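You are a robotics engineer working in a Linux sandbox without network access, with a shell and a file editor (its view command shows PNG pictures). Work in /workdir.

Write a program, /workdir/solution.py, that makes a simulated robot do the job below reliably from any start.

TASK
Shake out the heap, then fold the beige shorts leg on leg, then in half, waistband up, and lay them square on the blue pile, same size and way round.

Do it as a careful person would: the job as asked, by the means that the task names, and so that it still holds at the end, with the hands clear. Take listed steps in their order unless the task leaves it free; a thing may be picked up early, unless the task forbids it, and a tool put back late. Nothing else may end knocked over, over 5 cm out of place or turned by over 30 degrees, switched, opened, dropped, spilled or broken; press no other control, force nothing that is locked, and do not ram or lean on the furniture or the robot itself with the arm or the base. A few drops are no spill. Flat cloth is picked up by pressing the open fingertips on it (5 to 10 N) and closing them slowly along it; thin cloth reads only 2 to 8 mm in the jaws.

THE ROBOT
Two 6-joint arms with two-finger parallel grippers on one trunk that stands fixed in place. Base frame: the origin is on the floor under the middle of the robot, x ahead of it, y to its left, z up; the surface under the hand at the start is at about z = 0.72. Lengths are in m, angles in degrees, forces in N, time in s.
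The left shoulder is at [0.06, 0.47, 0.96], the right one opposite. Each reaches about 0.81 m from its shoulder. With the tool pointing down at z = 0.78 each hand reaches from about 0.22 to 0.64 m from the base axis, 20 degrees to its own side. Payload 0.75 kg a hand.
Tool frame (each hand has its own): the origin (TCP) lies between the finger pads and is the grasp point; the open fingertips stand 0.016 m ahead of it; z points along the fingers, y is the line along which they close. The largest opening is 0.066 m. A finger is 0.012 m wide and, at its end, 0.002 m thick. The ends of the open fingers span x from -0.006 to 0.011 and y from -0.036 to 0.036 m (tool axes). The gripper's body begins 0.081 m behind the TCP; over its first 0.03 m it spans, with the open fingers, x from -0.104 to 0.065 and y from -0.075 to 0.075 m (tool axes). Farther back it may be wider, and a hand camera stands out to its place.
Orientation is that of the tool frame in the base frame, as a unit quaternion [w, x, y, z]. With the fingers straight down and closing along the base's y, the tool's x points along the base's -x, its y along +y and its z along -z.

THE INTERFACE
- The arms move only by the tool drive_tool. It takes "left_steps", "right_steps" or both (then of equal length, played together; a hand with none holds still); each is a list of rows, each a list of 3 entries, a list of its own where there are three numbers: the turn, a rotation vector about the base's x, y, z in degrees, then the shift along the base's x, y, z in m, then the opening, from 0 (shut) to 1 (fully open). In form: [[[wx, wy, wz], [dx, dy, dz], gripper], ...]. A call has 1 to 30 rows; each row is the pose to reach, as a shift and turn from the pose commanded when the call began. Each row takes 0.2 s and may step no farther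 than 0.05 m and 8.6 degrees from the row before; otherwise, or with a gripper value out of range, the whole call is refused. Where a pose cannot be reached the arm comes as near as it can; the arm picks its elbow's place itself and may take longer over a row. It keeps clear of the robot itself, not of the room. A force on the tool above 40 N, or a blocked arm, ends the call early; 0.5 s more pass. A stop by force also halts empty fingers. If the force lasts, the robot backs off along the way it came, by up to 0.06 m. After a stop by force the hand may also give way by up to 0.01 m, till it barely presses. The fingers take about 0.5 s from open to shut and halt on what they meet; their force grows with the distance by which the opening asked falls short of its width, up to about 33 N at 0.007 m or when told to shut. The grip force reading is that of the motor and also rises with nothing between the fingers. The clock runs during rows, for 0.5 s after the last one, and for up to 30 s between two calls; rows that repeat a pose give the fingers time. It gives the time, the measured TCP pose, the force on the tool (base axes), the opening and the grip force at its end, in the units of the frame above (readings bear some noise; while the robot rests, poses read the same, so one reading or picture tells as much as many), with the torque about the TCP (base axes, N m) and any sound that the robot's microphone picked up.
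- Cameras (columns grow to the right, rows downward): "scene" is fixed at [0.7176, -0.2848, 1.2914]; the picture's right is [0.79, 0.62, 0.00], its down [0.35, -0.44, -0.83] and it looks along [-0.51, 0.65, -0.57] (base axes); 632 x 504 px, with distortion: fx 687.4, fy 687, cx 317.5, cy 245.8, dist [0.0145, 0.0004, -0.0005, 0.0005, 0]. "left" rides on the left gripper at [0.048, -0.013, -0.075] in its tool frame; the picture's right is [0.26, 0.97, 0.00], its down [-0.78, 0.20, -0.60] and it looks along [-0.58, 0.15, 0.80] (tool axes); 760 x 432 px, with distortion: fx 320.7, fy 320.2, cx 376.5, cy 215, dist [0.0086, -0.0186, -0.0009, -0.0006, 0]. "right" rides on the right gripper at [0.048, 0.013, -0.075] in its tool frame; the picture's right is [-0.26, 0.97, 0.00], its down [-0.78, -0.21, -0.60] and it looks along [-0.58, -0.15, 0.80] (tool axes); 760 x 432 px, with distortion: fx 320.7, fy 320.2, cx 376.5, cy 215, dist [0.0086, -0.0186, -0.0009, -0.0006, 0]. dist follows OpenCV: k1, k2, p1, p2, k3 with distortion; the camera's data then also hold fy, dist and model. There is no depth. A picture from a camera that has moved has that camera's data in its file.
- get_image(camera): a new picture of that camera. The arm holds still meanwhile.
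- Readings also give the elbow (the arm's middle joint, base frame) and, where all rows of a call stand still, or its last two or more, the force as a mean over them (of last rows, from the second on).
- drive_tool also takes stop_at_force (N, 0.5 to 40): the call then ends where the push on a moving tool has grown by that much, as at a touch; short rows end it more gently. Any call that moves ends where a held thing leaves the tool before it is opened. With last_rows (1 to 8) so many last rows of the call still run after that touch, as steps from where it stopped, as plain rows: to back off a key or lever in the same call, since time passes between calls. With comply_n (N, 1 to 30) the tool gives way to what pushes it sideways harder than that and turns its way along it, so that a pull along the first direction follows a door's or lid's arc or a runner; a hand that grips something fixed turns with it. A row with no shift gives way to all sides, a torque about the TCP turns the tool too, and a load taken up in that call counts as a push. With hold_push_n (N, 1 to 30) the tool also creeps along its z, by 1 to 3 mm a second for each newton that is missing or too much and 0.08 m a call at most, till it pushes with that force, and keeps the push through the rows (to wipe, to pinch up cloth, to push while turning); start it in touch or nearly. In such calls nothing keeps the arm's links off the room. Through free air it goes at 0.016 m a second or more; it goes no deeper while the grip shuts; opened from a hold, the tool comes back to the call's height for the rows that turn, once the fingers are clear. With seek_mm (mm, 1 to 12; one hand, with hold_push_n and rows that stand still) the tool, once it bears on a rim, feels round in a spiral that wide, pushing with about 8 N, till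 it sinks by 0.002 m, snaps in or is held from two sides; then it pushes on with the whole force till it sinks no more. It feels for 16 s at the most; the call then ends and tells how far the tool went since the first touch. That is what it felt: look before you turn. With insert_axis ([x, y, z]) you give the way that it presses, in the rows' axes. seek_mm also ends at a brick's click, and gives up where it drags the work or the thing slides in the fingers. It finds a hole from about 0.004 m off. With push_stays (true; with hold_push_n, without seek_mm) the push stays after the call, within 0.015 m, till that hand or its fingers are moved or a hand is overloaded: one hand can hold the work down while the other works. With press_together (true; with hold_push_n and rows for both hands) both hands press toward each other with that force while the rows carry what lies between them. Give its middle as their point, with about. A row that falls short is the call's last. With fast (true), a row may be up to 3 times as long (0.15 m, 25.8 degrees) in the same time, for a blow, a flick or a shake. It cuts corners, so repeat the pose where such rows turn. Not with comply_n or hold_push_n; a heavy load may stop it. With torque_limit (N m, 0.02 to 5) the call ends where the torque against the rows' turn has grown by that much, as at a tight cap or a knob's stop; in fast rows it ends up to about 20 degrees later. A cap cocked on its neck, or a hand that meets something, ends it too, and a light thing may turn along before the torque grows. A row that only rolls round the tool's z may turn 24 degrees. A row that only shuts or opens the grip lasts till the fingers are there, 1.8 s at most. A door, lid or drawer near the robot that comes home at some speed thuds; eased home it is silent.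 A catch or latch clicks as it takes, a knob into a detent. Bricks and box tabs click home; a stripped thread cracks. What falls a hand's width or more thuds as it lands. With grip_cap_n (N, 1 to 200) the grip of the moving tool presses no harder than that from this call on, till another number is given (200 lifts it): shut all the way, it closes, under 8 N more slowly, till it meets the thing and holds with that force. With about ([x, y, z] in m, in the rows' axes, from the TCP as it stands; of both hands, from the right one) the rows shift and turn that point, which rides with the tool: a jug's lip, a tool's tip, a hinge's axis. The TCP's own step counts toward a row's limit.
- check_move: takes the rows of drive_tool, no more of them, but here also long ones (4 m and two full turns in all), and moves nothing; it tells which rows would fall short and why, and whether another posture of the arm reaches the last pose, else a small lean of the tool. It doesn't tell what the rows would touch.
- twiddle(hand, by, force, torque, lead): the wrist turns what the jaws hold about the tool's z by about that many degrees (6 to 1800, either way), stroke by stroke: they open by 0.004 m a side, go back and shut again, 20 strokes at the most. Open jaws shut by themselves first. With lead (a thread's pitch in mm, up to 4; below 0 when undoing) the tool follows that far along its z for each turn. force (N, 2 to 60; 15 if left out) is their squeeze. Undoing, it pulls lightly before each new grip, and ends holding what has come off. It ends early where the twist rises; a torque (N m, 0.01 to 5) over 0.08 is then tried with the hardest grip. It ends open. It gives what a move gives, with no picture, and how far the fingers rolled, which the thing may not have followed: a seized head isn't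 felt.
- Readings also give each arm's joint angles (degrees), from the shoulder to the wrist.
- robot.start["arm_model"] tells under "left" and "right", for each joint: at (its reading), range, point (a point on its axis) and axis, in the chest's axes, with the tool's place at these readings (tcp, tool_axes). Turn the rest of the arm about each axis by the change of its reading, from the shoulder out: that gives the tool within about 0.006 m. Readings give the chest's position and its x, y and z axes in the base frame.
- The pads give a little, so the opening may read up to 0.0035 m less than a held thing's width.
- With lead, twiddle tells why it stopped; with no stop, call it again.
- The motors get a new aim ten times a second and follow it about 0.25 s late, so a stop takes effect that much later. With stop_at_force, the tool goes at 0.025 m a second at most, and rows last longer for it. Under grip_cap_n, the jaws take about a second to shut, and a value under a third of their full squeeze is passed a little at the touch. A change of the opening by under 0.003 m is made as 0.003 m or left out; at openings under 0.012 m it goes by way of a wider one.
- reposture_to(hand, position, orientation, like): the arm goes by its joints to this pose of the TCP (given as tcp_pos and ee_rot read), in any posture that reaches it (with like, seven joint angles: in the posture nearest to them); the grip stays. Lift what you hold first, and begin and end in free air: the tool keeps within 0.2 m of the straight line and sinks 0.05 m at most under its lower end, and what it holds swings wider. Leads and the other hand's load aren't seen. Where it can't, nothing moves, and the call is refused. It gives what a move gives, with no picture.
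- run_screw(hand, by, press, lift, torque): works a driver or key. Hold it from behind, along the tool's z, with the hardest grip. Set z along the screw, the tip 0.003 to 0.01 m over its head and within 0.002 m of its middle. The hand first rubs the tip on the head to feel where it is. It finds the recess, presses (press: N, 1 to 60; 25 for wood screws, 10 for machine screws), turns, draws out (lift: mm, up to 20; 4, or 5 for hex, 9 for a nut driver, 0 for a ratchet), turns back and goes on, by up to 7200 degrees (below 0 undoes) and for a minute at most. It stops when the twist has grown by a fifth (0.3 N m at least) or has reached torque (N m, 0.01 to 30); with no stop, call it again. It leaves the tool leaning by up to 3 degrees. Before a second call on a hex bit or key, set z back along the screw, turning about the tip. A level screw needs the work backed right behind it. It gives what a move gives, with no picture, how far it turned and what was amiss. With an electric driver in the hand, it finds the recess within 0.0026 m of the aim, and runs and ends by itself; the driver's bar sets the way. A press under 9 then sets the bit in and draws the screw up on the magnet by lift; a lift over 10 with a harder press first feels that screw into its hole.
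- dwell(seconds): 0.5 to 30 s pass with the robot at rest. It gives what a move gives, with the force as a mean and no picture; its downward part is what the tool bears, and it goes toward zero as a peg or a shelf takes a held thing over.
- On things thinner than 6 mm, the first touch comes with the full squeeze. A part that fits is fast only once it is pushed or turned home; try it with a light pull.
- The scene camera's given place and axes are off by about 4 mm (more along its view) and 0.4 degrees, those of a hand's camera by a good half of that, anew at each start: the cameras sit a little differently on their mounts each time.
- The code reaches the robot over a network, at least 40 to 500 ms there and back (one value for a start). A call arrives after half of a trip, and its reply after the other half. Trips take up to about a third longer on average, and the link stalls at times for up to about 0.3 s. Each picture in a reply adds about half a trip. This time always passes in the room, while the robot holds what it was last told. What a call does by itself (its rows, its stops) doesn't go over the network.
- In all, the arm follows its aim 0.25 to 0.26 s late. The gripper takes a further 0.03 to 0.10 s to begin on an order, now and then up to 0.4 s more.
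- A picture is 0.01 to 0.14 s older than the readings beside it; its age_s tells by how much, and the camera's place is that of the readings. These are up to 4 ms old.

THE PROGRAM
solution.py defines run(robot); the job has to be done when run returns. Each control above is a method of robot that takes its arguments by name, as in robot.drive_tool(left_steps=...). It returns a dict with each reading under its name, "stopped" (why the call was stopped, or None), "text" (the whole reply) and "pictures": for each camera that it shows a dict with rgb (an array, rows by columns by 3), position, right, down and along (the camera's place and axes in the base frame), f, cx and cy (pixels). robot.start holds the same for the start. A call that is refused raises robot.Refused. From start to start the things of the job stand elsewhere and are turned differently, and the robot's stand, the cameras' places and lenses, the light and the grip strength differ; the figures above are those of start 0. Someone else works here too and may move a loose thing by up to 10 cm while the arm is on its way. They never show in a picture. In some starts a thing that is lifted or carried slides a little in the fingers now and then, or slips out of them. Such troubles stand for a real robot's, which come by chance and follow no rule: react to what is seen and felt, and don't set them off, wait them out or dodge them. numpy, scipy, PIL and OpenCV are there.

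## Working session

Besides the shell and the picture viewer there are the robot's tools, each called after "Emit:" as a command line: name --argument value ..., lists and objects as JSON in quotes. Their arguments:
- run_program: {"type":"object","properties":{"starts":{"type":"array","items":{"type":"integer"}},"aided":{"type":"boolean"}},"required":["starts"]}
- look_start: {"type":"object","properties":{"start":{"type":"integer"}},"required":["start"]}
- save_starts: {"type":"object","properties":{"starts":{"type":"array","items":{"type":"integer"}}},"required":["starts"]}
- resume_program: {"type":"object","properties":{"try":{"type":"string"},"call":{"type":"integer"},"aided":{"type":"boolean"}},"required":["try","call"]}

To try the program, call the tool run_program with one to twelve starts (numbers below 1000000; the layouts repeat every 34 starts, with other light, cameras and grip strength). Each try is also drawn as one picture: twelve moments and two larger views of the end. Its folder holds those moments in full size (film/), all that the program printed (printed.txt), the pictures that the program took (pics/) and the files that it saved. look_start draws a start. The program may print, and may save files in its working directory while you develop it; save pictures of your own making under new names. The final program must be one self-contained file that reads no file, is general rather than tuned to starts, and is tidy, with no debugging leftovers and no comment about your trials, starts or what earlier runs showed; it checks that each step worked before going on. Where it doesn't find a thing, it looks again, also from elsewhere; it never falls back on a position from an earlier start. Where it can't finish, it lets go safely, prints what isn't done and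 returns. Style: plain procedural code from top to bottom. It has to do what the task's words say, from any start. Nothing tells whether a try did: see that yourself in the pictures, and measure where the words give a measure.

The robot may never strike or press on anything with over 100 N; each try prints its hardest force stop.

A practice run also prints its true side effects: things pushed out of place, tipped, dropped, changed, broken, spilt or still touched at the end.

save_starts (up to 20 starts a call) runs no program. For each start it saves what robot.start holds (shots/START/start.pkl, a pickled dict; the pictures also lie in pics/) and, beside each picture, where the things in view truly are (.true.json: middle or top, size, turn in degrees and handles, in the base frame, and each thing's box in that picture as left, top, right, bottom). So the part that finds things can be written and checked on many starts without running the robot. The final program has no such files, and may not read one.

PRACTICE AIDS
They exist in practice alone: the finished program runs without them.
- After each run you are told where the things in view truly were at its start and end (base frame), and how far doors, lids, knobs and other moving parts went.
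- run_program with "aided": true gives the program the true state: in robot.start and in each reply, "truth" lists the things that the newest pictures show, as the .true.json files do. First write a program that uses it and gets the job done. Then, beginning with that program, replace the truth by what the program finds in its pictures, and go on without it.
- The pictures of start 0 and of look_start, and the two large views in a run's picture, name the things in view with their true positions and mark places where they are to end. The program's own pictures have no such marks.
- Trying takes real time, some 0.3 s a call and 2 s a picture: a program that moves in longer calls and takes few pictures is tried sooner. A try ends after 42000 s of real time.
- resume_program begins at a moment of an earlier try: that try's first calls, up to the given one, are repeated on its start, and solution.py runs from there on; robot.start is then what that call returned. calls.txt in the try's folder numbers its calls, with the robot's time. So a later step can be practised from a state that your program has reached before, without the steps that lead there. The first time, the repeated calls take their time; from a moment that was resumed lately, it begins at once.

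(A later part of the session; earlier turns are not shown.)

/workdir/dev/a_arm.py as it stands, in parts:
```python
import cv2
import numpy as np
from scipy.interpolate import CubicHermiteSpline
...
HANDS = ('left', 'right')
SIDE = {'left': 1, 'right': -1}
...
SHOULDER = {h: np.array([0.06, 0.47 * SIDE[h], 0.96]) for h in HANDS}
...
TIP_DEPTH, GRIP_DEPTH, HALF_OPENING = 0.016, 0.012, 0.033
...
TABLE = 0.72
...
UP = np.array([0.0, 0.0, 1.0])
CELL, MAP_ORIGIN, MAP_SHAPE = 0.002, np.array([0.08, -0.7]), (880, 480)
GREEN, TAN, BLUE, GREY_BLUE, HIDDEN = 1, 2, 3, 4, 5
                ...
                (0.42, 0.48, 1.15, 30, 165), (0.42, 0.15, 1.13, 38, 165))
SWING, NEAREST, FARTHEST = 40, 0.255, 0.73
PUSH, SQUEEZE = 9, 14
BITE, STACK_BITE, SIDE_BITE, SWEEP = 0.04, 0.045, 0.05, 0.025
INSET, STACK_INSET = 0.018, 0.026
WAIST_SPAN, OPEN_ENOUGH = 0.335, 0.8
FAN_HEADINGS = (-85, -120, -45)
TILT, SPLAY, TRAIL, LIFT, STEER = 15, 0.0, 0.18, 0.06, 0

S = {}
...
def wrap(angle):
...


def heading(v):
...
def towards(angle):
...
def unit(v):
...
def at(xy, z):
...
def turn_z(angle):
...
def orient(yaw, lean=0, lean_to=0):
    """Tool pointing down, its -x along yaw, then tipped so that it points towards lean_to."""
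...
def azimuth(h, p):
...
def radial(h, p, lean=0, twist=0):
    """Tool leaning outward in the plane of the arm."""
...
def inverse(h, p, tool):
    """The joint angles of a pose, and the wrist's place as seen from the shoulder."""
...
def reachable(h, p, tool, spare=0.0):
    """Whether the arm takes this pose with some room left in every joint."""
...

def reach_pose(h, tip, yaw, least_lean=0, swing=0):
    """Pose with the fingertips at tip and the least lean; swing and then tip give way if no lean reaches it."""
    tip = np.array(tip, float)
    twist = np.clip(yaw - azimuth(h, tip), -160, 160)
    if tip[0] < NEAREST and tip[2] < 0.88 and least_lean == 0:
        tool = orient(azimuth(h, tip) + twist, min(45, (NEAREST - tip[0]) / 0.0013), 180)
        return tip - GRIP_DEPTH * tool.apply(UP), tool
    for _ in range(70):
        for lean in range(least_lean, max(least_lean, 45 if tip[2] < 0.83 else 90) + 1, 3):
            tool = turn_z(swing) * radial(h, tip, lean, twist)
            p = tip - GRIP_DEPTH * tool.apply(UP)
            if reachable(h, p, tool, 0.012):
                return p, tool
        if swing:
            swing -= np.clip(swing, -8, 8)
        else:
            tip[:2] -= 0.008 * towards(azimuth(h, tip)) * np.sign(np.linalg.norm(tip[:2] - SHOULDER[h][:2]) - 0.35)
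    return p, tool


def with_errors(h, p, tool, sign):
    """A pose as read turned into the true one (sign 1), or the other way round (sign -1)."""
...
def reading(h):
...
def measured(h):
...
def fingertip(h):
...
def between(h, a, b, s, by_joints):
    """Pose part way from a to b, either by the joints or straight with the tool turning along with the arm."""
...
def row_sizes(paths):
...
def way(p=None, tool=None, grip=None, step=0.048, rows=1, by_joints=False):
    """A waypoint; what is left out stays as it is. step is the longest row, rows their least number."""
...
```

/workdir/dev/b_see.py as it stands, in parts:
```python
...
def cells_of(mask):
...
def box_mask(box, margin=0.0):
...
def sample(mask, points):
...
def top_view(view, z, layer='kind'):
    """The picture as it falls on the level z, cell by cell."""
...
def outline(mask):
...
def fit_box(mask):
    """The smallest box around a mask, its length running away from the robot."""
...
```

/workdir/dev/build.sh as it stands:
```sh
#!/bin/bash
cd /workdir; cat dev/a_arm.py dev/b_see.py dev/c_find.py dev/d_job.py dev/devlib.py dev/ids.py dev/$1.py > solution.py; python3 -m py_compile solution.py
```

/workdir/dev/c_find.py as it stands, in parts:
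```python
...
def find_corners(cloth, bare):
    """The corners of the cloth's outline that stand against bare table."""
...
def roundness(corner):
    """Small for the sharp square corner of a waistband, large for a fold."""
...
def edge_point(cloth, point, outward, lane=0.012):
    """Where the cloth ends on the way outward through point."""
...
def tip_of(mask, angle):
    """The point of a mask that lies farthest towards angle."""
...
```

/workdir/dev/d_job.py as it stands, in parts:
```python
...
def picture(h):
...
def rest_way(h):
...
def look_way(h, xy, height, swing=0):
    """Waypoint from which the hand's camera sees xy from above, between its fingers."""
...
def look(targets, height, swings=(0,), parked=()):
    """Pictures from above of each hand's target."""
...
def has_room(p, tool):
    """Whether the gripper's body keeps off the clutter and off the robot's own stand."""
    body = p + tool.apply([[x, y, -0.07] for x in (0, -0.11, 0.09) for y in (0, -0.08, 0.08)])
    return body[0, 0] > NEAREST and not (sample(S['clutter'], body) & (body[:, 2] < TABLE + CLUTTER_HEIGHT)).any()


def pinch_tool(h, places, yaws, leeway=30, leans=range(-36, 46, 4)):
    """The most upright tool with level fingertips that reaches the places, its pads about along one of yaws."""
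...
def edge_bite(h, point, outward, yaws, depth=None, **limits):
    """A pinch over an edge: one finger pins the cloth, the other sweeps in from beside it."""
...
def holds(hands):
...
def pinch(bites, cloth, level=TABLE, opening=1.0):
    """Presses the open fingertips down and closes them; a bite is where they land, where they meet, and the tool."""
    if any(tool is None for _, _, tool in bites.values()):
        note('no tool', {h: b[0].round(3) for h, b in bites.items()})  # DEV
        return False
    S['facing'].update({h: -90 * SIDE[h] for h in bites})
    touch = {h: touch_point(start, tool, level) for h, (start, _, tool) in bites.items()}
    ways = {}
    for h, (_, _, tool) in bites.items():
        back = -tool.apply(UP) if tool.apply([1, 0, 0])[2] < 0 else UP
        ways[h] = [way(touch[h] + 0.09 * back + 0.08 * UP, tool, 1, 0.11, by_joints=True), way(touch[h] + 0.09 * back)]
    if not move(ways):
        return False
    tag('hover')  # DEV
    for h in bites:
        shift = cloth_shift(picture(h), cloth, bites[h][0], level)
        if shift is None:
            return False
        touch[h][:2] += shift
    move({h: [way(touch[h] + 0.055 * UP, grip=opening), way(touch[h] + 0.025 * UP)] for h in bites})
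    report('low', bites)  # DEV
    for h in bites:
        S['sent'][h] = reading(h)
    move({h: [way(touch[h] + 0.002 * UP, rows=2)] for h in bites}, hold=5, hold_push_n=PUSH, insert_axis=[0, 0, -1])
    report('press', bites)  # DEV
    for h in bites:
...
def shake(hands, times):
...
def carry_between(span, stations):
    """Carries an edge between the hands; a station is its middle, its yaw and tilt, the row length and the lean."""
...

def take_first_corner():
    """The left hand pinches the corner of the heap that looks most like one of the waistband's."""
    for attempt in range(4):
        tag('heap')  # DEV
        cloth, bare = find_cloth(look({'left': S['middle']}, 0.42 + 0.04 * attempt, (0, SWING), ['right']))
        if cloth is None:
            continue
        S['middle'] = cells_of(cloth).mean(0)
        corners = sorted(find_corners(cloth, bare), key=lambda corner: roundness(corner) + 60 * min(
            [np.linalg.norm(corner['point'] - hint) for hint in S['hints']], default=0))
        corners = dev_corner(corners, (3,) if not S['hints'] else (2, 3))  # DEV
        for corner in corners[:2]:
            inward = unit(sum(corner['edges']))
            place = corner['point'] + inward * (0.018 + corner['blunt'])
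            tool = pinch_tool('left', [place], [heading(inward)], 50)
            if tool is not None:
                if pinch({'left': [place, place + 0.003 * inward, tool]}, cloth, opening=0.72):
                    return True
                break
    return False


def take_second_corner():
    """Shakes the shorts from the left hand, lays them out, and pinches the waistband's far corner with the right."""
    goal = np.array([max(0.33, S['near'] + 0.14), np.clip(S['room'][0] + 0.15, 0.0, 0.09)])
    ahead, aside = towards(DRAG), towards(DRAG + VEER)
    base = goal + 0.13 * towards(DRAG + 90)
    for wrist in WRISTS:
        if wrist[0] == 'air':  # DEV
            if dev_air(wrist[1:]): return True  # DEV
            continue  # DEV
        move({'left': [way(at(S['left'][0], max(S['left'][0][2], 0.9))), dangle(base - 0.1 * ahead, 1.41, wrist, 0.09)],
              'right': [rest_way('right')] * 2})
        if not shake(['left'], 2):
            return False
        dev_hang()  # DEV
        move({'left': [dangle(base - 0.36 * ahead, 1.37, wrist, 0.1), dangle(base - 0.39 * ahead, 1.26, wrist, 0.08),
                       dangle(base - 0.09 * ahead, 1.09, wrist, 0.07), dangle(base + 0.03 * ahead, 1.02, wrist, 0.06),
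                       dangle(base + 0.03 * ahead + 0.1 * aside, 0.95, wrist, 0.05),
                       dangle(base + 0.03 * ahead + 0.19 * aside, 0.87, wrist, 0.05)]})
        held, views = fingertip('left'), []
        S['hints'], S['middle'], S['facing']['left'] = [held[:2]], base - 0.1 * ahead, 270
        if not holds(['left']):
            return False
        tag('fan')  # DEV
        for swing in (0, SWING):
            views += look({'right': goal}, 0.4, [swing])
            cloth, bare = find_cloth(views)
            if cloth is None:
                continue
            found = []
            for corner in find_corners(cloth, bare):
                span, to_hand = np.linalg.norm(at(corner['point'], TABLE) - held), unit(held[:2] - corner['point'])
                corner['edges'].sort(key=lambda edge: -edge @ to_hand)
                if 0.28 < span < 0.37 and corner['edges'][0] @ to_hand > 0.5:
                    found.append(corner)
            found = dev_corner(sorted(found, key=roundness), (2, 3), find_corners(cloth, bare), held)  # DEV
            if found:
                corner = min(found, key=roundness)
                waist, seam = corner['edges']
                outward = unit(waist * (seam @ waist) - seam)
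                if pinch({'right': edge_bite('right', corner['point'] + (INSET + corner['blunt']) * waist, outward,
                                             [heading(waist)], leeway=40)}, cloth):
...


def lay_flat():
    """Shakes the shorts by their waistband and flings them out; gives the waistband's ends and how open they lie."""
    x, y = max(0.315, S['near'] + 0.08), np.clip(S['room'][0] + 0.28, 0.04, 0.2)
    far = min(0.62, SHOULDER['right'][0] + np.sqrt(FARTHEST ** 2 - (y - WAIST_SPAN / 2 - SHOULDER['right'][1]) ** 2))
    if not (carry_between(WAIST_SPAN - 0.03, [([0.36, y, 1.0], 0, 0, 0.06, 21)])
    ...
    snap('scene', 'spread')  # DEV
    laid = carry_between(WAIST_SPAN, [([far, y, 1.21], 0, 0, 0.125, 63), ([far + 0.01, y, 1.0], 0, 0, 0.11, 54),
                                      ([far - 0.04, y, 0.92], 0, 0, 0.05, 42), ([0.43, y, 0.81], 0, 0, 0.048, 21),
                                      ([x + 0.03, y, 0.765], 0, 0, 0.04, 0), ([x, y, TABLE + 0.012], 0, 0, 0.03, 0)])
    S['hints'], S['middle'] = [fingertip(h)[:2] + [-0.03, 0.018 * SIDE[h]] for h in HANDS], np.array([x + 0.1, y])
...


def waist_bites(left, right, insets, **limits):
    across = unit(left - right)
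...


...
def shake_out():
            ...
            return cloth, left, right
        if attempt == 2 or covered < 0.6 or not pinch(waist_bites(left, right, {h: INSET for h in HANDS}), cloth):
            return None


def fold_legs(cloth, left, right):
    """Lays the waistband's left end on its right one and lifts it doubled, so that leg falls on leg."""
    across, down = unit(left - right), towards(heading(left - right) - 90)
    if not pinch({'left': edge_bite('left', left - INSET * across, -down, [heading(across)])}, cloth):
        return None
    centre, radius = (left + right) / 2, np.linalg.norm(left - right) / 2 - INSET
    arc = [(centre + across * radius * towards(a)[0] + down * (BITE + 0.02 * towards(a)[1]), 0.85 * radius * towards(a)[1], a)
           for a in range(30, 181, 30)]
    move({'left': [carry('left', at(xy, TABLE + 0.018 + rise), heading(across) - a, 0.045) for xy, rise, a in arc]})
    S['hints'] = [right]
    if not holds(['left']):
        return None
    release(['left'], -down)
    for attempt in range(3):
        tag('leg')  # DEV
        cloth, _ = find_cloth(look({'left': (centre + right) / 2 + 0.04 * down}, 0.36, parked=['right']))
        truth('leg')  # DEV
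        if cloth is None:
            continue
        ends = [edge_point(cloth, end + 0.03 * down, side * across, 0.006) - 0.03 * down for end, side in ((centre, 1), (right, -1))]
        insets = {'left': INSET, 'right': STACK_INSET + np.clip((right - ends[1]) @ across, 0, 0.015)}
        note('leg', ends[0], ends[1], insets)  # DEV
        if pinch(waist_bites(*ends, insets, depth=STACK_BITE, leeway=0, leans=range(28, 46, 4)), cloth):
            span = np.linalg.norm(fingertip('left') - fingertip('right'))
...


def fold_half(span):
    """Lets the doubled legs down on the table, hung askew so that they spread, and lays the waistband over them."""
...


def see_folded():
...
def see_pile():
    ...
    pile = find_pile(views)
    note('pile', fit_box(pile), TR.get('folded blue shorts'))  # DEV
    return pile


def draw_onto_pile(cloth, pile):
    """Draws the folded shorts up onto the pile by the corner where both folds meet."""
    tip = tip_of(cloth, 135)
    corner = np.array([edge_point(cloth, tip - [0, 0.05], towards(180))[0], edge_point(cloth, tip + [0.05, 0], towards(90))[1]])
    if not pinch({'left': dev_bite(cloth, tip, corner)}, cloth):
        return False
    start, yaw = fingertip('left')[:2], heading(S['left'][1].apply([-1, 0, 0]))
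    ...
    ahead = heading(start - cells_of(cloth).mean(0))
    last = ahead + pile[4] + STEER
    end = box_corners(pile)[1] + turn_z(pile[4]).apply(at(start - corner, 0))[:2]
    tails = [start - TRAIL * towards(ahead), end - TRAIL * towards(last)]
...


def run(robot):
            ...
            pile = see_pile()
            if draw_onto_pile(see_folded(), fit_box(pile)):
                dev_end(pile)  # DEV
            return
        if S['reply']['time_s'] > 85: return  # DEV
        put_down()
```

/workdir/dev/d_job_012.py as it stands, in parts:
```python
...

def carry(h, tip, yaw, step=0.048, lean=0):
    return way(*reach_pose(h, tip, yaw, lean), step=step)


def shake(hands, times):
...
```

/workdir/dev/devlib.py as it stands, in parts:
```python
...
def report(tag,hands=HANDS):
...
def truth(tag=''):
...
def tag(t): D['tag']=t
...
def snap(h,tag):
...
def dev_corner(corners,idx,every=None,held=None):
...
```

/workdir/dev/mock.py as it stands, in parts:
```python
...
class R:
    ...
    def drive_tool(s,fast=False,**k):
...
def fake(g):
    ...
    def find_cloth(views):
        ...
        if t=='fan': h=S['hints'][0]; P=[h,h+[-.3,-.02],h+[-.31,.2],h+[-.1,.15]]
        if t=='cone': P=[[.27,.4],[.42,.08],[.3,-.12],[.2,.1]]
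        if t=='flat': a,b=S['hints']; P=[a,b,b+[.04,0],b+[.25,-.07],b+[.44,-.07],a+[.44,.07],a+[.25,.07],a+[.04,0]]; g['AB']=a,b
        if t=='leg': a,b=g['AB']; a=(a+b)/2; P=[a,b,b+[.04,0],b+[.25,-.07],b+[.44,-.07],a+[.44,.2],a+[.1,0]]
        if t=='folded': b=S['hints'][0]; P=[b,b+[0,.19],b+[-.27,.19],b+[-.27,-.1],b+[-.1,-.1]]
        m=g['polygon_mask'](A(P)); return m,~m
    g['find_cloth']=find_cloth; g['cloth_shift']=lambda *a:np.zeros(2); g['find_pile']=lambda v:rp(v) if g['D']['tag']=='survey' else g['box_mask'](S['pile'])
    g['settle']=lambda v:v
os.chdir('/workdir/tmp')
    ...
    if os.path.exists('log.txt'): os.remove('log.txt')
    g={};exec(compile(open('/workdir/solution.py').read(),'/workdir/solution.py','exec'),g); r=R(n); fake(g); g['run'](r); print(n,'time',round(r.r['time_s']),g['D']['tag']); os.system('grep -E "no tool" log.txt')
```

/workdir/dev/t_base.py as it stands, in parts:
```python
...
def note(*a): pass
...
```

View /workdir/tmp/a.png

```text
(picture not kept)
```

```bash
cd /workdir/dev; cp d_job.py d_job_017.py; python3 - <<'E'
import re
def swap(s,name,new):
    m=re.search(r'^def %s\(.*?(?=^def |^# ----|\Z)'%name,s,re.S|re.M); assert m,name
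    return s[:m.start()]+(new.strip('\n')+'\n\n\n' if new else '')+s[m.end():]
open('edit.py','w').write('''import re
def swap(s,name,new):
    m=re.search(r'^def %s\\(.*?(?=^def |^# ----|\\Z)'%name,s,re.S|re.M); assert m,name
    return s[:m.start()]+(new.strip('\\n')+'\\n\\n\\n' if new else '')+s[m.end():]
def rep(s,a,b):
    assert s.count(a)==1,(s.count(a),a)
    return s.replace(a,b)
''')
from edit import *
s=open('a_arm.py').read()
s=swap(s,'reach_pose','''
def reach_pose(h, tip, yaw, least_lean=0):
    """Pose with the fingertips at tip and the least lean; tip gives way if no lean reaches it."""
    tip = np.array(tip, float)
    twist = np.clip(yaw - azimuth(h, tip), -160, 160)
    if tip[0] < NEAREST and tip[2] < 0.88 and least_lean == 0:
        tool = orient(azimuth(h, tip) + twist, min(45, (NEAREST - tip[0]) / 0.0013), 180)
        return tip - GRIP_DEPTH * tool.apply(UP), tool
    for _ in range(70):
        for lean in range(least_lean, max(least_lean, 48 if tip[2] < 0.83 else 90) + 1, 3):
            tool = radial(h, tip, lean, twist)
            p = tip - GRIP_DEPTH * tool.apply(UP)
            if reachable(h, p, tool, 0.012):
                return p, tool
        tip[:2] -= 0.008 * towards(azimuth(h, tip)) * np.sign(np.linalg.norm(tip[:2] - SHOULDER[h][:2]) - 0.4)
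    return p, tool
''')
s=swap(s,'move','''
def plan(ways):
    """The poses to send for these waypoints, row by row, and the row at which each waypoint is reached."""
    path, arrivals = {h: [S['sent'][h][:2] + S[h][2:]] for h in ways}, []
    for points in zip(*ways.values()):
        goal, least = {}, 1
        for h, w in zip(ways, points):
            w['pose'] = pose = [old if new is None else new for old, new in zip(S[h], w['pose'])]
            least = max(least, w['rows'], int(np.ceil(np.linalg.norm(pose[0] - S[h][0]) / w['step'] - 1e-6)))
            S[h], goal[h] = list(pose), with_errors(h, *pose[:2], -1) + pose[2:]
        for count in range(least, least + 60):
            shares = np.arange(count + 1) / count
            if not arrivals and any(w['by_joints'] for w in points):
                shares = np.r_[0, np.linspace(0.35 / count, 1, count + 1)]
            part = {h: [between(h, path[h][-1], goal[h], s, w['by_joints'] or count > least + 20) for s in shares]
                    for h, w in zip(ways, points)}
            if (row_sizes(part.values()) < [0.14, 24]).all():
                break
        for h in ways:
            path[h] += part[h][1:]
        arrivals.append(len(path[h]) - 1)
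    return path, arrivals


def move(ways, hold=0, tries=3, **options):
    """Drives each hand through its waypoints, all in step; after a stop it goes on more slowly. False if it fell short."""
    path, arrivals = plan(ways)
    path = {h: rows + rows[-1:] * hold for h, rows in path.items()}
    fast = {'fast': True} if (row_sizes(path.values()) > [0.0498, 8.5]).any() else {}
    for first in range(0, arrivals[-1] + hold, 30):
        steps = {h + '_steps': [[np.degrees((r[1] * rows[first][1].inv()).as_rotvec()).round(4).tolist(),
                                 (r[0] - rows[first][0]).round(6).tolist(), float(np.clip(r[2], 0, 1))]
                                for r in rows[first + 1:first + 31]] for h, rows in path.items()}
        reply = S['reply'] = S['robot'].drive_tool(**steps, **fast, **options)
        short = ' '.join(str(reply[key]) for key in reply if 'reach' in key)
        if reply['stopped'] or short:
            note('STOPPED', reply['stopped'], short, arrivals)  # DEV
            row = first + int((re.findall(r'row (\\d+)', reply['stopped'] or short) + [1])[0])
            for h in ways:
                S[h], S['sent'][h] = measured(h) + path[h][row][2:], reading(h)
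            done = int(np.searchsorted(arrivals[:-1], row)) + bool(short)
            if tries == 1 or done == len(arrivals):
                return False
            rest = {h: [dict(w, step=min(w['step'], 0.04)) for w in points[done:]] for h, points in ways.items()}
            return move(rest, hold, tries - 1, **options)
    S['sent'].update({h: rows[-1] for h, rows in path.items()})
    return True
''').rstrip('\n')+'\n\n'
s=rep(s,"import cv2\n","import re\n\nimport cv2\n")
s=rep(s,"FAN_HEADINGS = (-85, -120, -45)\n","")
s=rep(s,"40, 0.255, 0.73","40, 0.255, 0.74")
open('a_arm.py','w').write(s)

s=open('d_job.py').read()
s=rep(s,"""    body = p + tool.apply([[x, y, -0.07] for x in (0, -0.11, 0.09) for y in (0, -0.08, 0.08)])
""","""    body = p + tool.apply([[x, side * y, -0.07] for x, y in ((0, 0), (0, 0.08), (-0.105, 0.04), (0.075, 0.04)) for side in (1, -1)])
""")
s=rep(s,"""    S['facing'].update({h: -90 * SIDE[h] for h in bites})
""","""    S['facing'].update({h: 90 * np.sign(tool.apply([-1, 0, 0])[1]) for h, (_, _, tool) in bites.items()})
""")
s=rep(s,"way(touch[h] + 0.002 * UP, rows=2)] for h in bites}, hold=5,","way(touch[h] + 0.004 * UP, rows=3)] for h in bites}, hold=5,")
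s=swap(s,'release','''
def release(hands, away=np.zeros(2), rise=0.0):
    """Opens the fingers, and on leaving wipes what stood up between them down towards away."""
    ways = {}
    for h in hands:
        p, tool = S[h][:2]
        yaw = heading(tool.apply([-1, 0, 0]))
        ways[h] = []
        for far, up, grip, rows in ((0.01, 0.002 + rise, 0.55, 3), (0.04, 0.01 + rise, 0.55, 3), (0.048, 0.05, 0.55, 2),
                                    (0.03, 0.13, 1, 2)):
            pose = p + at(far * away, up), tool
            if not reachable(h, *pose):
                tip = pose[0] + GRIP_DEPTH * tool.apply(UP)
                pose = reach_pose(h, tip, azimuth(h, tip) + wrap(yaw - azimuth(h, tip)), 30)
            ways[h].append(way(*pose, grip, rows=rows))
    move(ways, grip_cap_n=200)
''')
s=swap(s,'carry','''
def carry(h, tip, yaw, step=0.048, lean=0):
    return way(*reach_pose(h, tip, yaw, lean), step=step)
''')
s=swap(s,'dangle','''
def dangle(xy, z, twist, step):
    """Waypoint for the left hand while the shorts hang from it."""
    return way(*reach_pose('left', at(xy, z), azimuth('left', xy) + twist, 39), step=step, by_joints=True)
''')
s=swap(s,'take_first_corner','''
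def take_first_corner():
    """The left hand pinches the corner of the heap that looks most like one of the waistband's."""
    for attempt in range(4):
        tag('heap')  # DEV
        cloth, bare = find_cloth(look({'left': S['middle']}, 0.42 + 0.04 * attempt, (0, SWING), ['right']))
        if cloth is None:
            continue
        S['middle'] = cells_of(cloth).mean(0)
        corners = sorted(find_corners(cloth, bare), key=lambda corner: roundness(corner) + 60 * min(
            [np.linalg.norm(corner['point'] - hint) for hint in S['hints']], default=0))
        corners = dev_corner(corners, (3,) if not S['hints'] else (2, 3))  # DEV
        for corner in corners[:2]:
            inward = unit(sum(corner['edges']))
            place = corner['point'] + inward * (0.018 + corner['blunt'])
            bite, opening = [place, place + 0.003 * inward, pinch_tool('left', [place], [heading(inward)], 50)], 0.72
            if FIRST == 'edge':
                edge = corner['edges'][0]
                bite, opening = edge_bite('left', corner['point'] + (0.015 + corner['blunt']) * edge, towards(heading(edge) - 90),
                                          [heading(edge)], 0.032), 1
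            if bite[2] is not None:
                if pinch({'left': bite}, cloth, opening=opening):
                    return True
                break
    return False
''')
s=swap(s,'take_second_corner','''
def take_second_corner():
    """Shakes the shorts from the left hand, lays them out in a curve, and pinches the waistband's far corner."""
    goal = np.array([max(0.33, S['near'] + 0.14), np.clip(S['room'][0] + 0.08, 0.025, 0.06)])
    ahead, aside = towards(DRAG), towards(DRAG + VEER)
    base = goal + [0.09, -0.016]
    for twist in TWISTS:
        move({'left': [dangle(S['left'][0][:2], S['left'][0][2] + 0.1, inverse('left', *S['left'][:2])[0][5] * -1, 0.05),
                       dangle(base - 0.1 * ahead, 1.41, twist, 0.08)], 'right': [way(), rest_way('right')]})
        if not shake(['left'], 2):
            return False
        dev_hang()  # DEV
        move({'left': [dangle(base - 0.36 * ahead, 1.37, twist, 0.1), dangle(base - 0.39 * ahead, 1.26, twist, 0.08),
                       dangle(base - 0.09 * ahead, 1.09, twist, 0.07), dangle(base + 0.03 * ahead, 1.02, twist, 0.06),
                       dangle(base + 0.03 * ahead + 0.1 * aside, 0.95, twist, 0.05),
                       dangle(base + 0.03 * ahead + 0.18 * aside, 0.87, twist, 0.04)]})
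        held, views = fingertip('left'), []
        S['hints'], S['middle'] = [held[:2]], base - 0.1 * ahead
        if not holds(['left']):
            return False
        tag('fan')  # DEV
        for aim, height in ((goal - [0.01, 0.05], 0.4), (goal + [0.04, -0.12], 0.45)):
            views += look({'right': aim}, height)
            cloth, bare = find_cloth(views)
            if cloth is None:
                continue
            found = []
            for corner in find_corners(cloth, bare):
                span, to_hand = np.linalg.norm(at(corner['point'], TABLE) - held), unit(held[:2] - corner['point'])
                corner['edges'].sort(key=lambda edge: -edge @ to_hand)
                if 0.27 < span < 0.37 and corner['edges'][0] @ to_hand > 0.5:
                    found.append(corner)
            found = dev_corner(sorted(found, key=roundness), (2, 3), find_corners(cloth, bare), held)  # DEV
            if found:
                corner = min(found, key=roundness)
                waist, seam = corner['edges']
                outward = unit(waist * (seam @ waist) - seam)
                if pinch({'right': edge_bite('right', corner['point'] + (INSET + corner['blunt']) * waist, outward,
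                                             [heading(waist)], leeway=40)}, cloth):
                    S['facing'] = {'left': 270, 'right': 90}
                    return holds(HANDS)
                views = []
        tag('x')  # DEV
        move({'right': [rest_way('right')]})
    return False
''')
s=rep(s,"""    far = min(0.62, SHOULDER""","""    far = min(0.66, SHOULDER""")
s=rep(s,"""([far, y, 1.21], 0, 0, 0.125, 63), ([far + 0.01, y, 1.0], 0, 0, 0.11, 54),
                                      ([far - 0.04, y, 0.92], 0, 0, 0.05, 42), ([0.43, y, 0.81], 0, 0, 0.048, 21),
                                      ([x + 0.03, y, 0.765], 0, 0, 0.04, 0)""","""([far, y, 1.2], 0, 0, SPEED, 66), ([far + 0.025, y, 1.1], 0, 0, 0.1, 60),
                                      ([far - 0.055, y, 0.97], 0, 0, 0.05, 48), ([0.42, y, 0.83], 0, 0, 0.048, 21),
                                      ([x + 0.03, y, 0.77], 0, 0, 0.04, 0)""")
s=rep(s,"x, y = max(0.315, S['near'] + 0.08), np.clip(S['room'][0] + 0.28, 0.04, 0.2)","x, y = max(0.31, S['near'] + 0.08), np.clip(S['room'][0] + 0.27, 0.04, 0.2)")
s=swap(s,'waist_bites','''
def waist_bites(left, right):
    across = unit(left - right)
    return {h: edge_bite(h, end - SIDE[h] * across * INSET, towards(heading(across) + 90), [heading(-SIDE[h] * across)])
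            for h, end in zip(HANDS, (left, right))}


def peek(lean_to):
    """Tips the left hand about its fingertips so that its camera looks down past what it holds."""
    tip, tool = S['left'][0] + GRIP_DEPTH * S['left'][1].apply(UP), orient(lean_to + 180, 55, lean_to)
    move({'left': [way(tip - GRIP_DEPTH * tool.apply(UP), tool, rows=3)]}, hold=1)
    return picture('left')


def pinch_doubled(cloth, left, right, outward):
    """Both hands take the doubled waistband, whose ends lie about at left and right; gives their distance."""
    across = towards(heading(outward) + 90) * np.sign(towards(heading(outward) + 90) @ (left - right))
    bites, places = {}, []
    for h, end, inset, leans in (('left', left, INSET, range(20, 33, 4)), ('right', right, STACK_INSET, range(28, 46, 4))):
        end = edge_point(cloth, end - 0.03 * SIDE[h] * across, outward)
        end = edge_point(cloth, end - 0.02 * outward, SIDE[h] * across, 0.006)
        places.append(edge_point(cloth, end - inset * SIDE[h] * across, outward))
        bites[h] = edge_bite(h, places[-1], outward, [heading(across)], STACK_BITE, leeway=10, leans=leans)
    note('doubled', *places)  # DEV
    if not pinch(bites, cloth):
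        return None
    span = np.linalg.norm(fingertip('left') - fingertip('right'))
    carry_between(span, [(at(np.mean(places, 0) - 0.1 * outward, 0.93), 0, 0, 0.05, 33)])
    tag('stack')  # DEV
    kind = sample(top_view(peek(-90 - 20 * np.sign(outward[0])), TABLE), np.linspace(*places, 30) - 0.015 * outward)
    note('left behind', (kind == TAN).mean(), (kind == GREEN).mean())  # DEV
    if not dev_stack():  # DEV
        carry_between(span, [(at(np.mean(places, 0) - STACK_BITE * outward, TABLE + 0.025), heading(across) - 90, 0, 0.04, 33)])
        release(HANDS, outward, 0.006)
        return None
    return span
''')
s=rep(s,"waist_bites(left, right, {h: INSET for h in HANDS})","waist_bites(left, right)")
s=swap(s,'fold_legs','''
def fold_legs(cloth, left, right):
    """Lays the waistband's left end on its right one and lifts it doubled, so that leg falls on leg."""
    across, down = unit(left - right), towards(heading(left - right) - 90)
    if not pinch({'left': edge_bite('left', left - INSET * across, -down, [heading(across)])}, cloth):
        return None
    centre, radius = (left + right) / 2 - 0.003 * across, np.linalg.norm(left - right) / 2 - INSET + 0.003
    arc = [(centre + across * radius * towards(a)[0] + down * (BITE + 0.02 * towards(a)[1]), 0.85 * radius * towards(a)[1], a)
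           for a in range(30, 181, 30)]
    move({'left': [carry('left', at(xy, TABLE + 0.02 + rise), heading(across) - a, 0.045) for xy, rise, a in arc]})
    S['hints'] = [right]
    if not holds(['left']):
        return None
    release(['left'], -WIPE * down, RISE)
    for attempt in range(3):
        tag('leg')  # DEV
        cloth, _ = find_cloth(look({'left': (centre + right) / 2 + 0.04 * down}, 0.36, parked=['right']))
        truth('leg')  # DEV
        span = cloth is not None and pinch_doubled(cloth, centre, right, -down)
        if span:
            return span
    return None
''')
s=swap(s,'fold_half','''
def within(place, points):
    """Points given along and to the left of a place (x, y, heading), in the base frame."""
    return place[:2] + np.asarray(points) @ np.array([towards(place[2]), towards(place[2] + 90)])


def folding_place():
    """Where the corner between both folds is to lie, and its heading: on bare table and in both hands' reach."""
    free = box_mask(S['fit']['table']) & ~box_mask(S['fit']['board'], -0.02) & ~S['clutter']
    room = (cv2.distanceTransform(np.uint8(free), cv2.DIST_L2, 3) - cv2.distanceTransform(np.uint8(~free), cv2.DIST_L2, 3)) * CELL
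    shape = [(-0.02, 0), (-0.02, -0.28), (0.1, -0.31), (0.24, -0.33), (0.25, -0.25), (0.3, -0.19), (0.28, 0), (0.14, 0)]

    def merit(place):
        stretch = np.linalg.norm(within(place, (0.265, -0.155)) - SHOULDER['right'][:2])
        margins = np.r_[sample(room, within(place, shape)).min(), 0.71 - stretch, place[0] - 0.225]
        return -np.exp(-margins / 0.02).sum() - abs(place[2]) / 100 - place[0]

    return max((np.array([x, y, turn]) for x in np.arange(0.25, 0.37, 0.015) for y in np.arange(0.06, 0.33, 0.015)
                for turn in range(-25, 11, 5)), key=merit)


def lay_legs(place, span):
    """Lets the doubled legs down on the table, hung askew so that they spread; gives where they came to lie."""
    back, touch = towards(180 - TILT), np.array([0.21, -0.09 - 0.34 * np.tan(np.radians(TILT))])
    stations = [(at(within(place, touch + s * back), z), place[2] - TILT, TILT, step, lean) for s, z, step, lean in (
        (0.0, 1.33, 0.08, 51), (-0.055, 1.22, 0.04, 45), (0.055, 1.14, 0.03, 42), (0.2, 1.02, 0.035, 36), (0.24, 0.96, 0.035, 36))]
    if not (carry_between(span, stations[:1]) and shake(HANDS, 2)):
        return None
    snap('scene', 'half')  # DEV
    if not carry_between(span, stations[1:]):
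        return None
    snap('scene', 'z'); tag('legs')  # DEV
    cloth, _ = find_cloth([peek(place[2] - TILT - 108)])
    if cloth is None:
        return None
    legs = (cells_of(cloth) - place[:2]) @ np.array([towards(place[2]), towards(place[2] + 90)]).T
    legs = legs[(legs[:, 0] > 0.12) & (legs[:, 1] < 0.03)]
    if len(legs) < 200:
        return None
    hem, side = np.percentile(legs[:, 0], 95), np.percentile(legs[:, 1], 0.5)
    note('legs', TILT, place, hem, side, np.percentile(legs[:, 1], 99.5))  # DEV
    return np.r_[within(place, np.clip([hem - 0.21, side + 0.31], -0.04, 0.04)), place[2]]


def fold_half(span):
    """Lays the legs on the table and the waistband over them."""
    aim = folding_place()
    for tilt in TILTS:
        globals().update(TILT=tilt)  # DEV
        place = lay_legs(aim, span)
    if place is None or not carry_between(span, [(at(within(place, (u, v - span / 2)), z), place[2], tilt, step, 33) for u, v, z, tilt, step in (
            (0.06, -0.03, 0.93, TILT / 3, 0.035), (0.165, -INSET, 0.85, 0, 0.035), (0.22, -INSET, TABLE + 0.028, 0, 0.03))]):
        return False
    report('folded')  # DEV
    S['hints'], S['middle'], S['place'] = [within(place, (0.27, -0.18))], within(place, (0.13, -0.13)), place
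    release(HANDS, towards(place[2]), RISE / 2)
    return True
''')
s=rep(s,"""    tip = tip_of(cloth, 135)
    corner = np.array([edge_point(cloth, tip - [0, 0.05], towards(180))[0], edge_point(cloth, tip + [0.05, 0], towards(90))[1]])
    if not pinch({'left': dev_bite(cloth, tip, corner)}, cloth):
""","""    turn = S['place'][2]
    axes = np.array([towards(turn), towards(turn + 90)])
    local = outline(cloth) @ axes.T
    corner = np.array([np.percentile(local[:, 0], 8), np.percentile(local[:, 1], 90)]) @ axes
    if not pinch({'left': dev_bite(cloth, tip_of(cloth, turn + 135), corner, turn)}, cloth):
""")
s=rep(s,"last = ahead + pile[4] + STEER","last = ahead + pile[4] - turn + STEER")
s=rep(s,"turn_z(pile[4]).apply(at(start - corner, 0))","turn_z(pile[4] - turn).apply(at(start - corner, 0))")
s=rep(s,"""            if draw_onto_pile(see_folded(), fit_box(pile)):""","""            if pile is not None and draw_onto_pile(see_folded(), fit_box(pile)):""")
s=rep(s,"note('pile', fit_box(pile),","note('pile', pile is not None and fit_box(pile),")
s=rep(s,"if S['reply']['time_s'] > 85: return","if S['reply']['time_s'] > 75: return")
open('d_job.py','w').write(s)
E
cat > e14.py <<'E'
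STARTS=[0,1,6,8,12,14,10,21,3,5,17,27]
def variant(v): return dict(FIRST=('diag','edge')[v%2],DRAG=(-70,-78)[v//2%2],VEER=(65,78)[v//2%2],TWISTS=((70,100,40),(100,70,40))[v//4%2],TILTS=((12,24,18),(18,12,24),(24,18,15))[v%3],FLING=(0.3,0.36)[v//6],SPEED=(0.1,0.13)[v//3%2],GRAB=('fold','fold','diag')[v//4],TRAIL=(0.18,0.235)[v//2%2],WIPE=(1,0.7)[v//3%2],RISE=(0.008,0.014)[v//6])
def dev_stack():
    t=truth('stack')
    if not t or min(t['own_corners'][2][2],t['own_corners'][3][2])>0.84 or 'MOCK' in globals(): return True
    note('STACK FAILED'); return False
def dev_bite(cloth,tip,corner,turn):
    D['out']={'diag':135,'fold':180}[GRAB]; out=towards(D['out']+turn)
    if GRAB=='diag': return edge_bite('left',tip,out,[45+turn],0.042)
    return edge_bite('left',edge_point(cloth,corner-0.035*towards(turn+90),out),out,[turn-90,turn+90],0.042)
def dev_watch(ways):
    n=len(ways)//3; w=look_way('right',[0.38,0.06],0.55); 
    move({'left':ways[:n],'right':[w]+[way() for _ in range(n-1)]}); del ways[:n]
    for m in (n,3,99):
        move({'left':ways[:m]}); del ways[:m]; snap('right','carry'); report('carry',['left'])
def dev_look(name):
    tag(name); views=look({'left':S['pile'][:2]},0.56,(SWING,0),['right']); truth('end'); tag('x'); return views
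def dev_end(pile): dev_look('end'); snap('scene','final')
def dev_hang():
    t=snap('scene','hang')
    if t: c=np.array(t['own_corners']); note('hang W2az',round(heading(c[2]-c[3])),'H1',round(heading(c[0]-c[3])),'H2',round(heading(c[1]-c[3])))
E
python3 - <<'E'
s=open('/workdir/dev/mock.py').read()
s=s.replace("g['settle']=lambda v:v","g['settle']=lambda v:v; g['MOCK']=1")
s=s.replace("        if t=='cone': P=[[.27,.4],[.42,.08],[.3,-.12],[.2,.1]]\n","        if t=='legs': P=g['within'](g['folding_place'](),[[0,0],[.21,-.05],[.21,-.31],[0,-.27]])\n")
s=s.replace("if t=='folded': b=S['hints'][0]; P=[b,b+[0,.19],b+[-.27,.19],b+[-.27,-.1],b+[-.1,-.1]]","if t=='folded': P=g['within'](S['place'],[[0,0],[.275,0],[.275,-.18],[.21,-.2],[.21,-.31],[0,-.27]])")
s=s.replace('grep -E "no tool" log.txt','grep -E "no tool|legs" log.txt | tail -2')
open('/workdir/dev/mock.py','w').write(s)
E
./build.sh e14; cd ..; timeout 550 python3 dev/mock.py 0 1 6 8 21 5 2>&1 | head -40 | cut -c1-200
```

```text
[3|128.5] legs 24 [0.31, 0.285, -20.0] 0.207 -0.304 -0.036
[3|139.0] legs 18 [0.31, 0.285, -20.0] 0.207 -0.304 -0.036
[3|128.9] legs 12 [0.295, 0.24, -20.0] 0.207 -0.305 -0.034
[3|139.4] legs 24 [0.295, 0.24, -20.0] 0.207 -0.305 -0.034
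[3|129.5] legs 18 [0.295, 0.315, -25.0] 0.206 -0.304 -0.036
[3|140.0] legs 15 [0.295, 0.315, -25.0] 0.206 -0.304 -0.036
[3|127.9] legs 24 [0.265, 0.195, -5.0] 0.207 -0.304 -0.035
[3|138.2] legs 18 [0.265, 0.195, -5.0] 0.207 -0.304 -0.035
[3|128.5] legs 12 [0.28, 0.255, -25.0] 0.207 -0.303 -0.036
[3|139.0] legs 24 [0.28, 0.255, -25.0] 0.207 -0.303 -0.036
[3|125.5] legs 24 [0.28, 0.12, 0.0] 0.206 -0.304 -0.036
[3|135.8] legs 18 [0.28, 0.12, 0.0] 0.206 -0.304 -0.036
   compute 2.2 heap
0 time 186 x
   compute 2.3 heap
1 time 186 x
   compute 2.4 heap
6 time 187 x
   compute 2.3 heap
8 time 185 x
   compute 2.2 heap
21 time 187 x
   compute 2.2 heap
5 time 188 x
```

```bash
cd /workdir; ls; ls dev; wc -l dev/*.py solution.py | tail -80
```

```text
__pycache__
dev
mont.py
pics
runs
shots
solution.py
start0
tmp
a_arm.py
a_arm_old.py
b_see.py
build.sh
c_find.py
cal.py
d_job.py
d_job_012.py
d_job_014.py
d_job_017.py
devlib.py
e1.py
e10.py
e11.py
e12.py
e13.py
e14.py
e2.py
e3.py
e4.py
e5.py
e6.py
e7.py
e8.py
e9.py
edit.py
fitk.py
ids.py
lay.py
lg.sh
lib0.py
lib1.py
lib2.py
mock.py
show.py
t_base.py
t_cal.py
t_heap.py
t_sc.py
t_top.py
t_w.py
t_wb.py
t_x.py
t_y.py
t_z.py
u.py
   213 dev/a_arm.py
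   151 dev/a_arm_old.py
   265 dev/b_see.py
   104 dev/c_find.py
    64 dev/cal.py
   502 dev/d_job.py
   387 dev/d_job_012.py
   421 dev/d_job_014.py
   429 dev/d_job_017.py
    36 dev/devlib.py
    17 dev/e1.py
    38 dev/e10.py
    32 dev/e11.py
    56 dev/e12.py
    83 dev/e13.py
    21 dev/e14.py
    12 dev/e2.py
    28 dev/e3.py
    52 dev/e4.py
    49 dev/e5.py
   134 dev/e6.py
     9 dev/e7.py
    13 dev/e8.py
    19 dev/e9.py
     7 dev/edit.py
    28 dev/fitk.py
     4 dev/ids.py
    19 dev/lay.py
    76 dev/lib0.py
    53 dev/lib1.py
    45 dev/lib2.py
    53 dev/mock.py
    11 dev/show.py
    28 dev/t_base.py
    27 dev/t_cal.py
    12 dev/t_heap.py
    10 dev/t_sc.py
    15 dev/t_top.py
    14 dev/t_w.py
    15 dev/t_wb.py
    12 dev/t_x.py
    14 dev/t_y.py
    14 dev/t_z.py
    38 dev/u.py
  1145 solution.py
  4775 total
```

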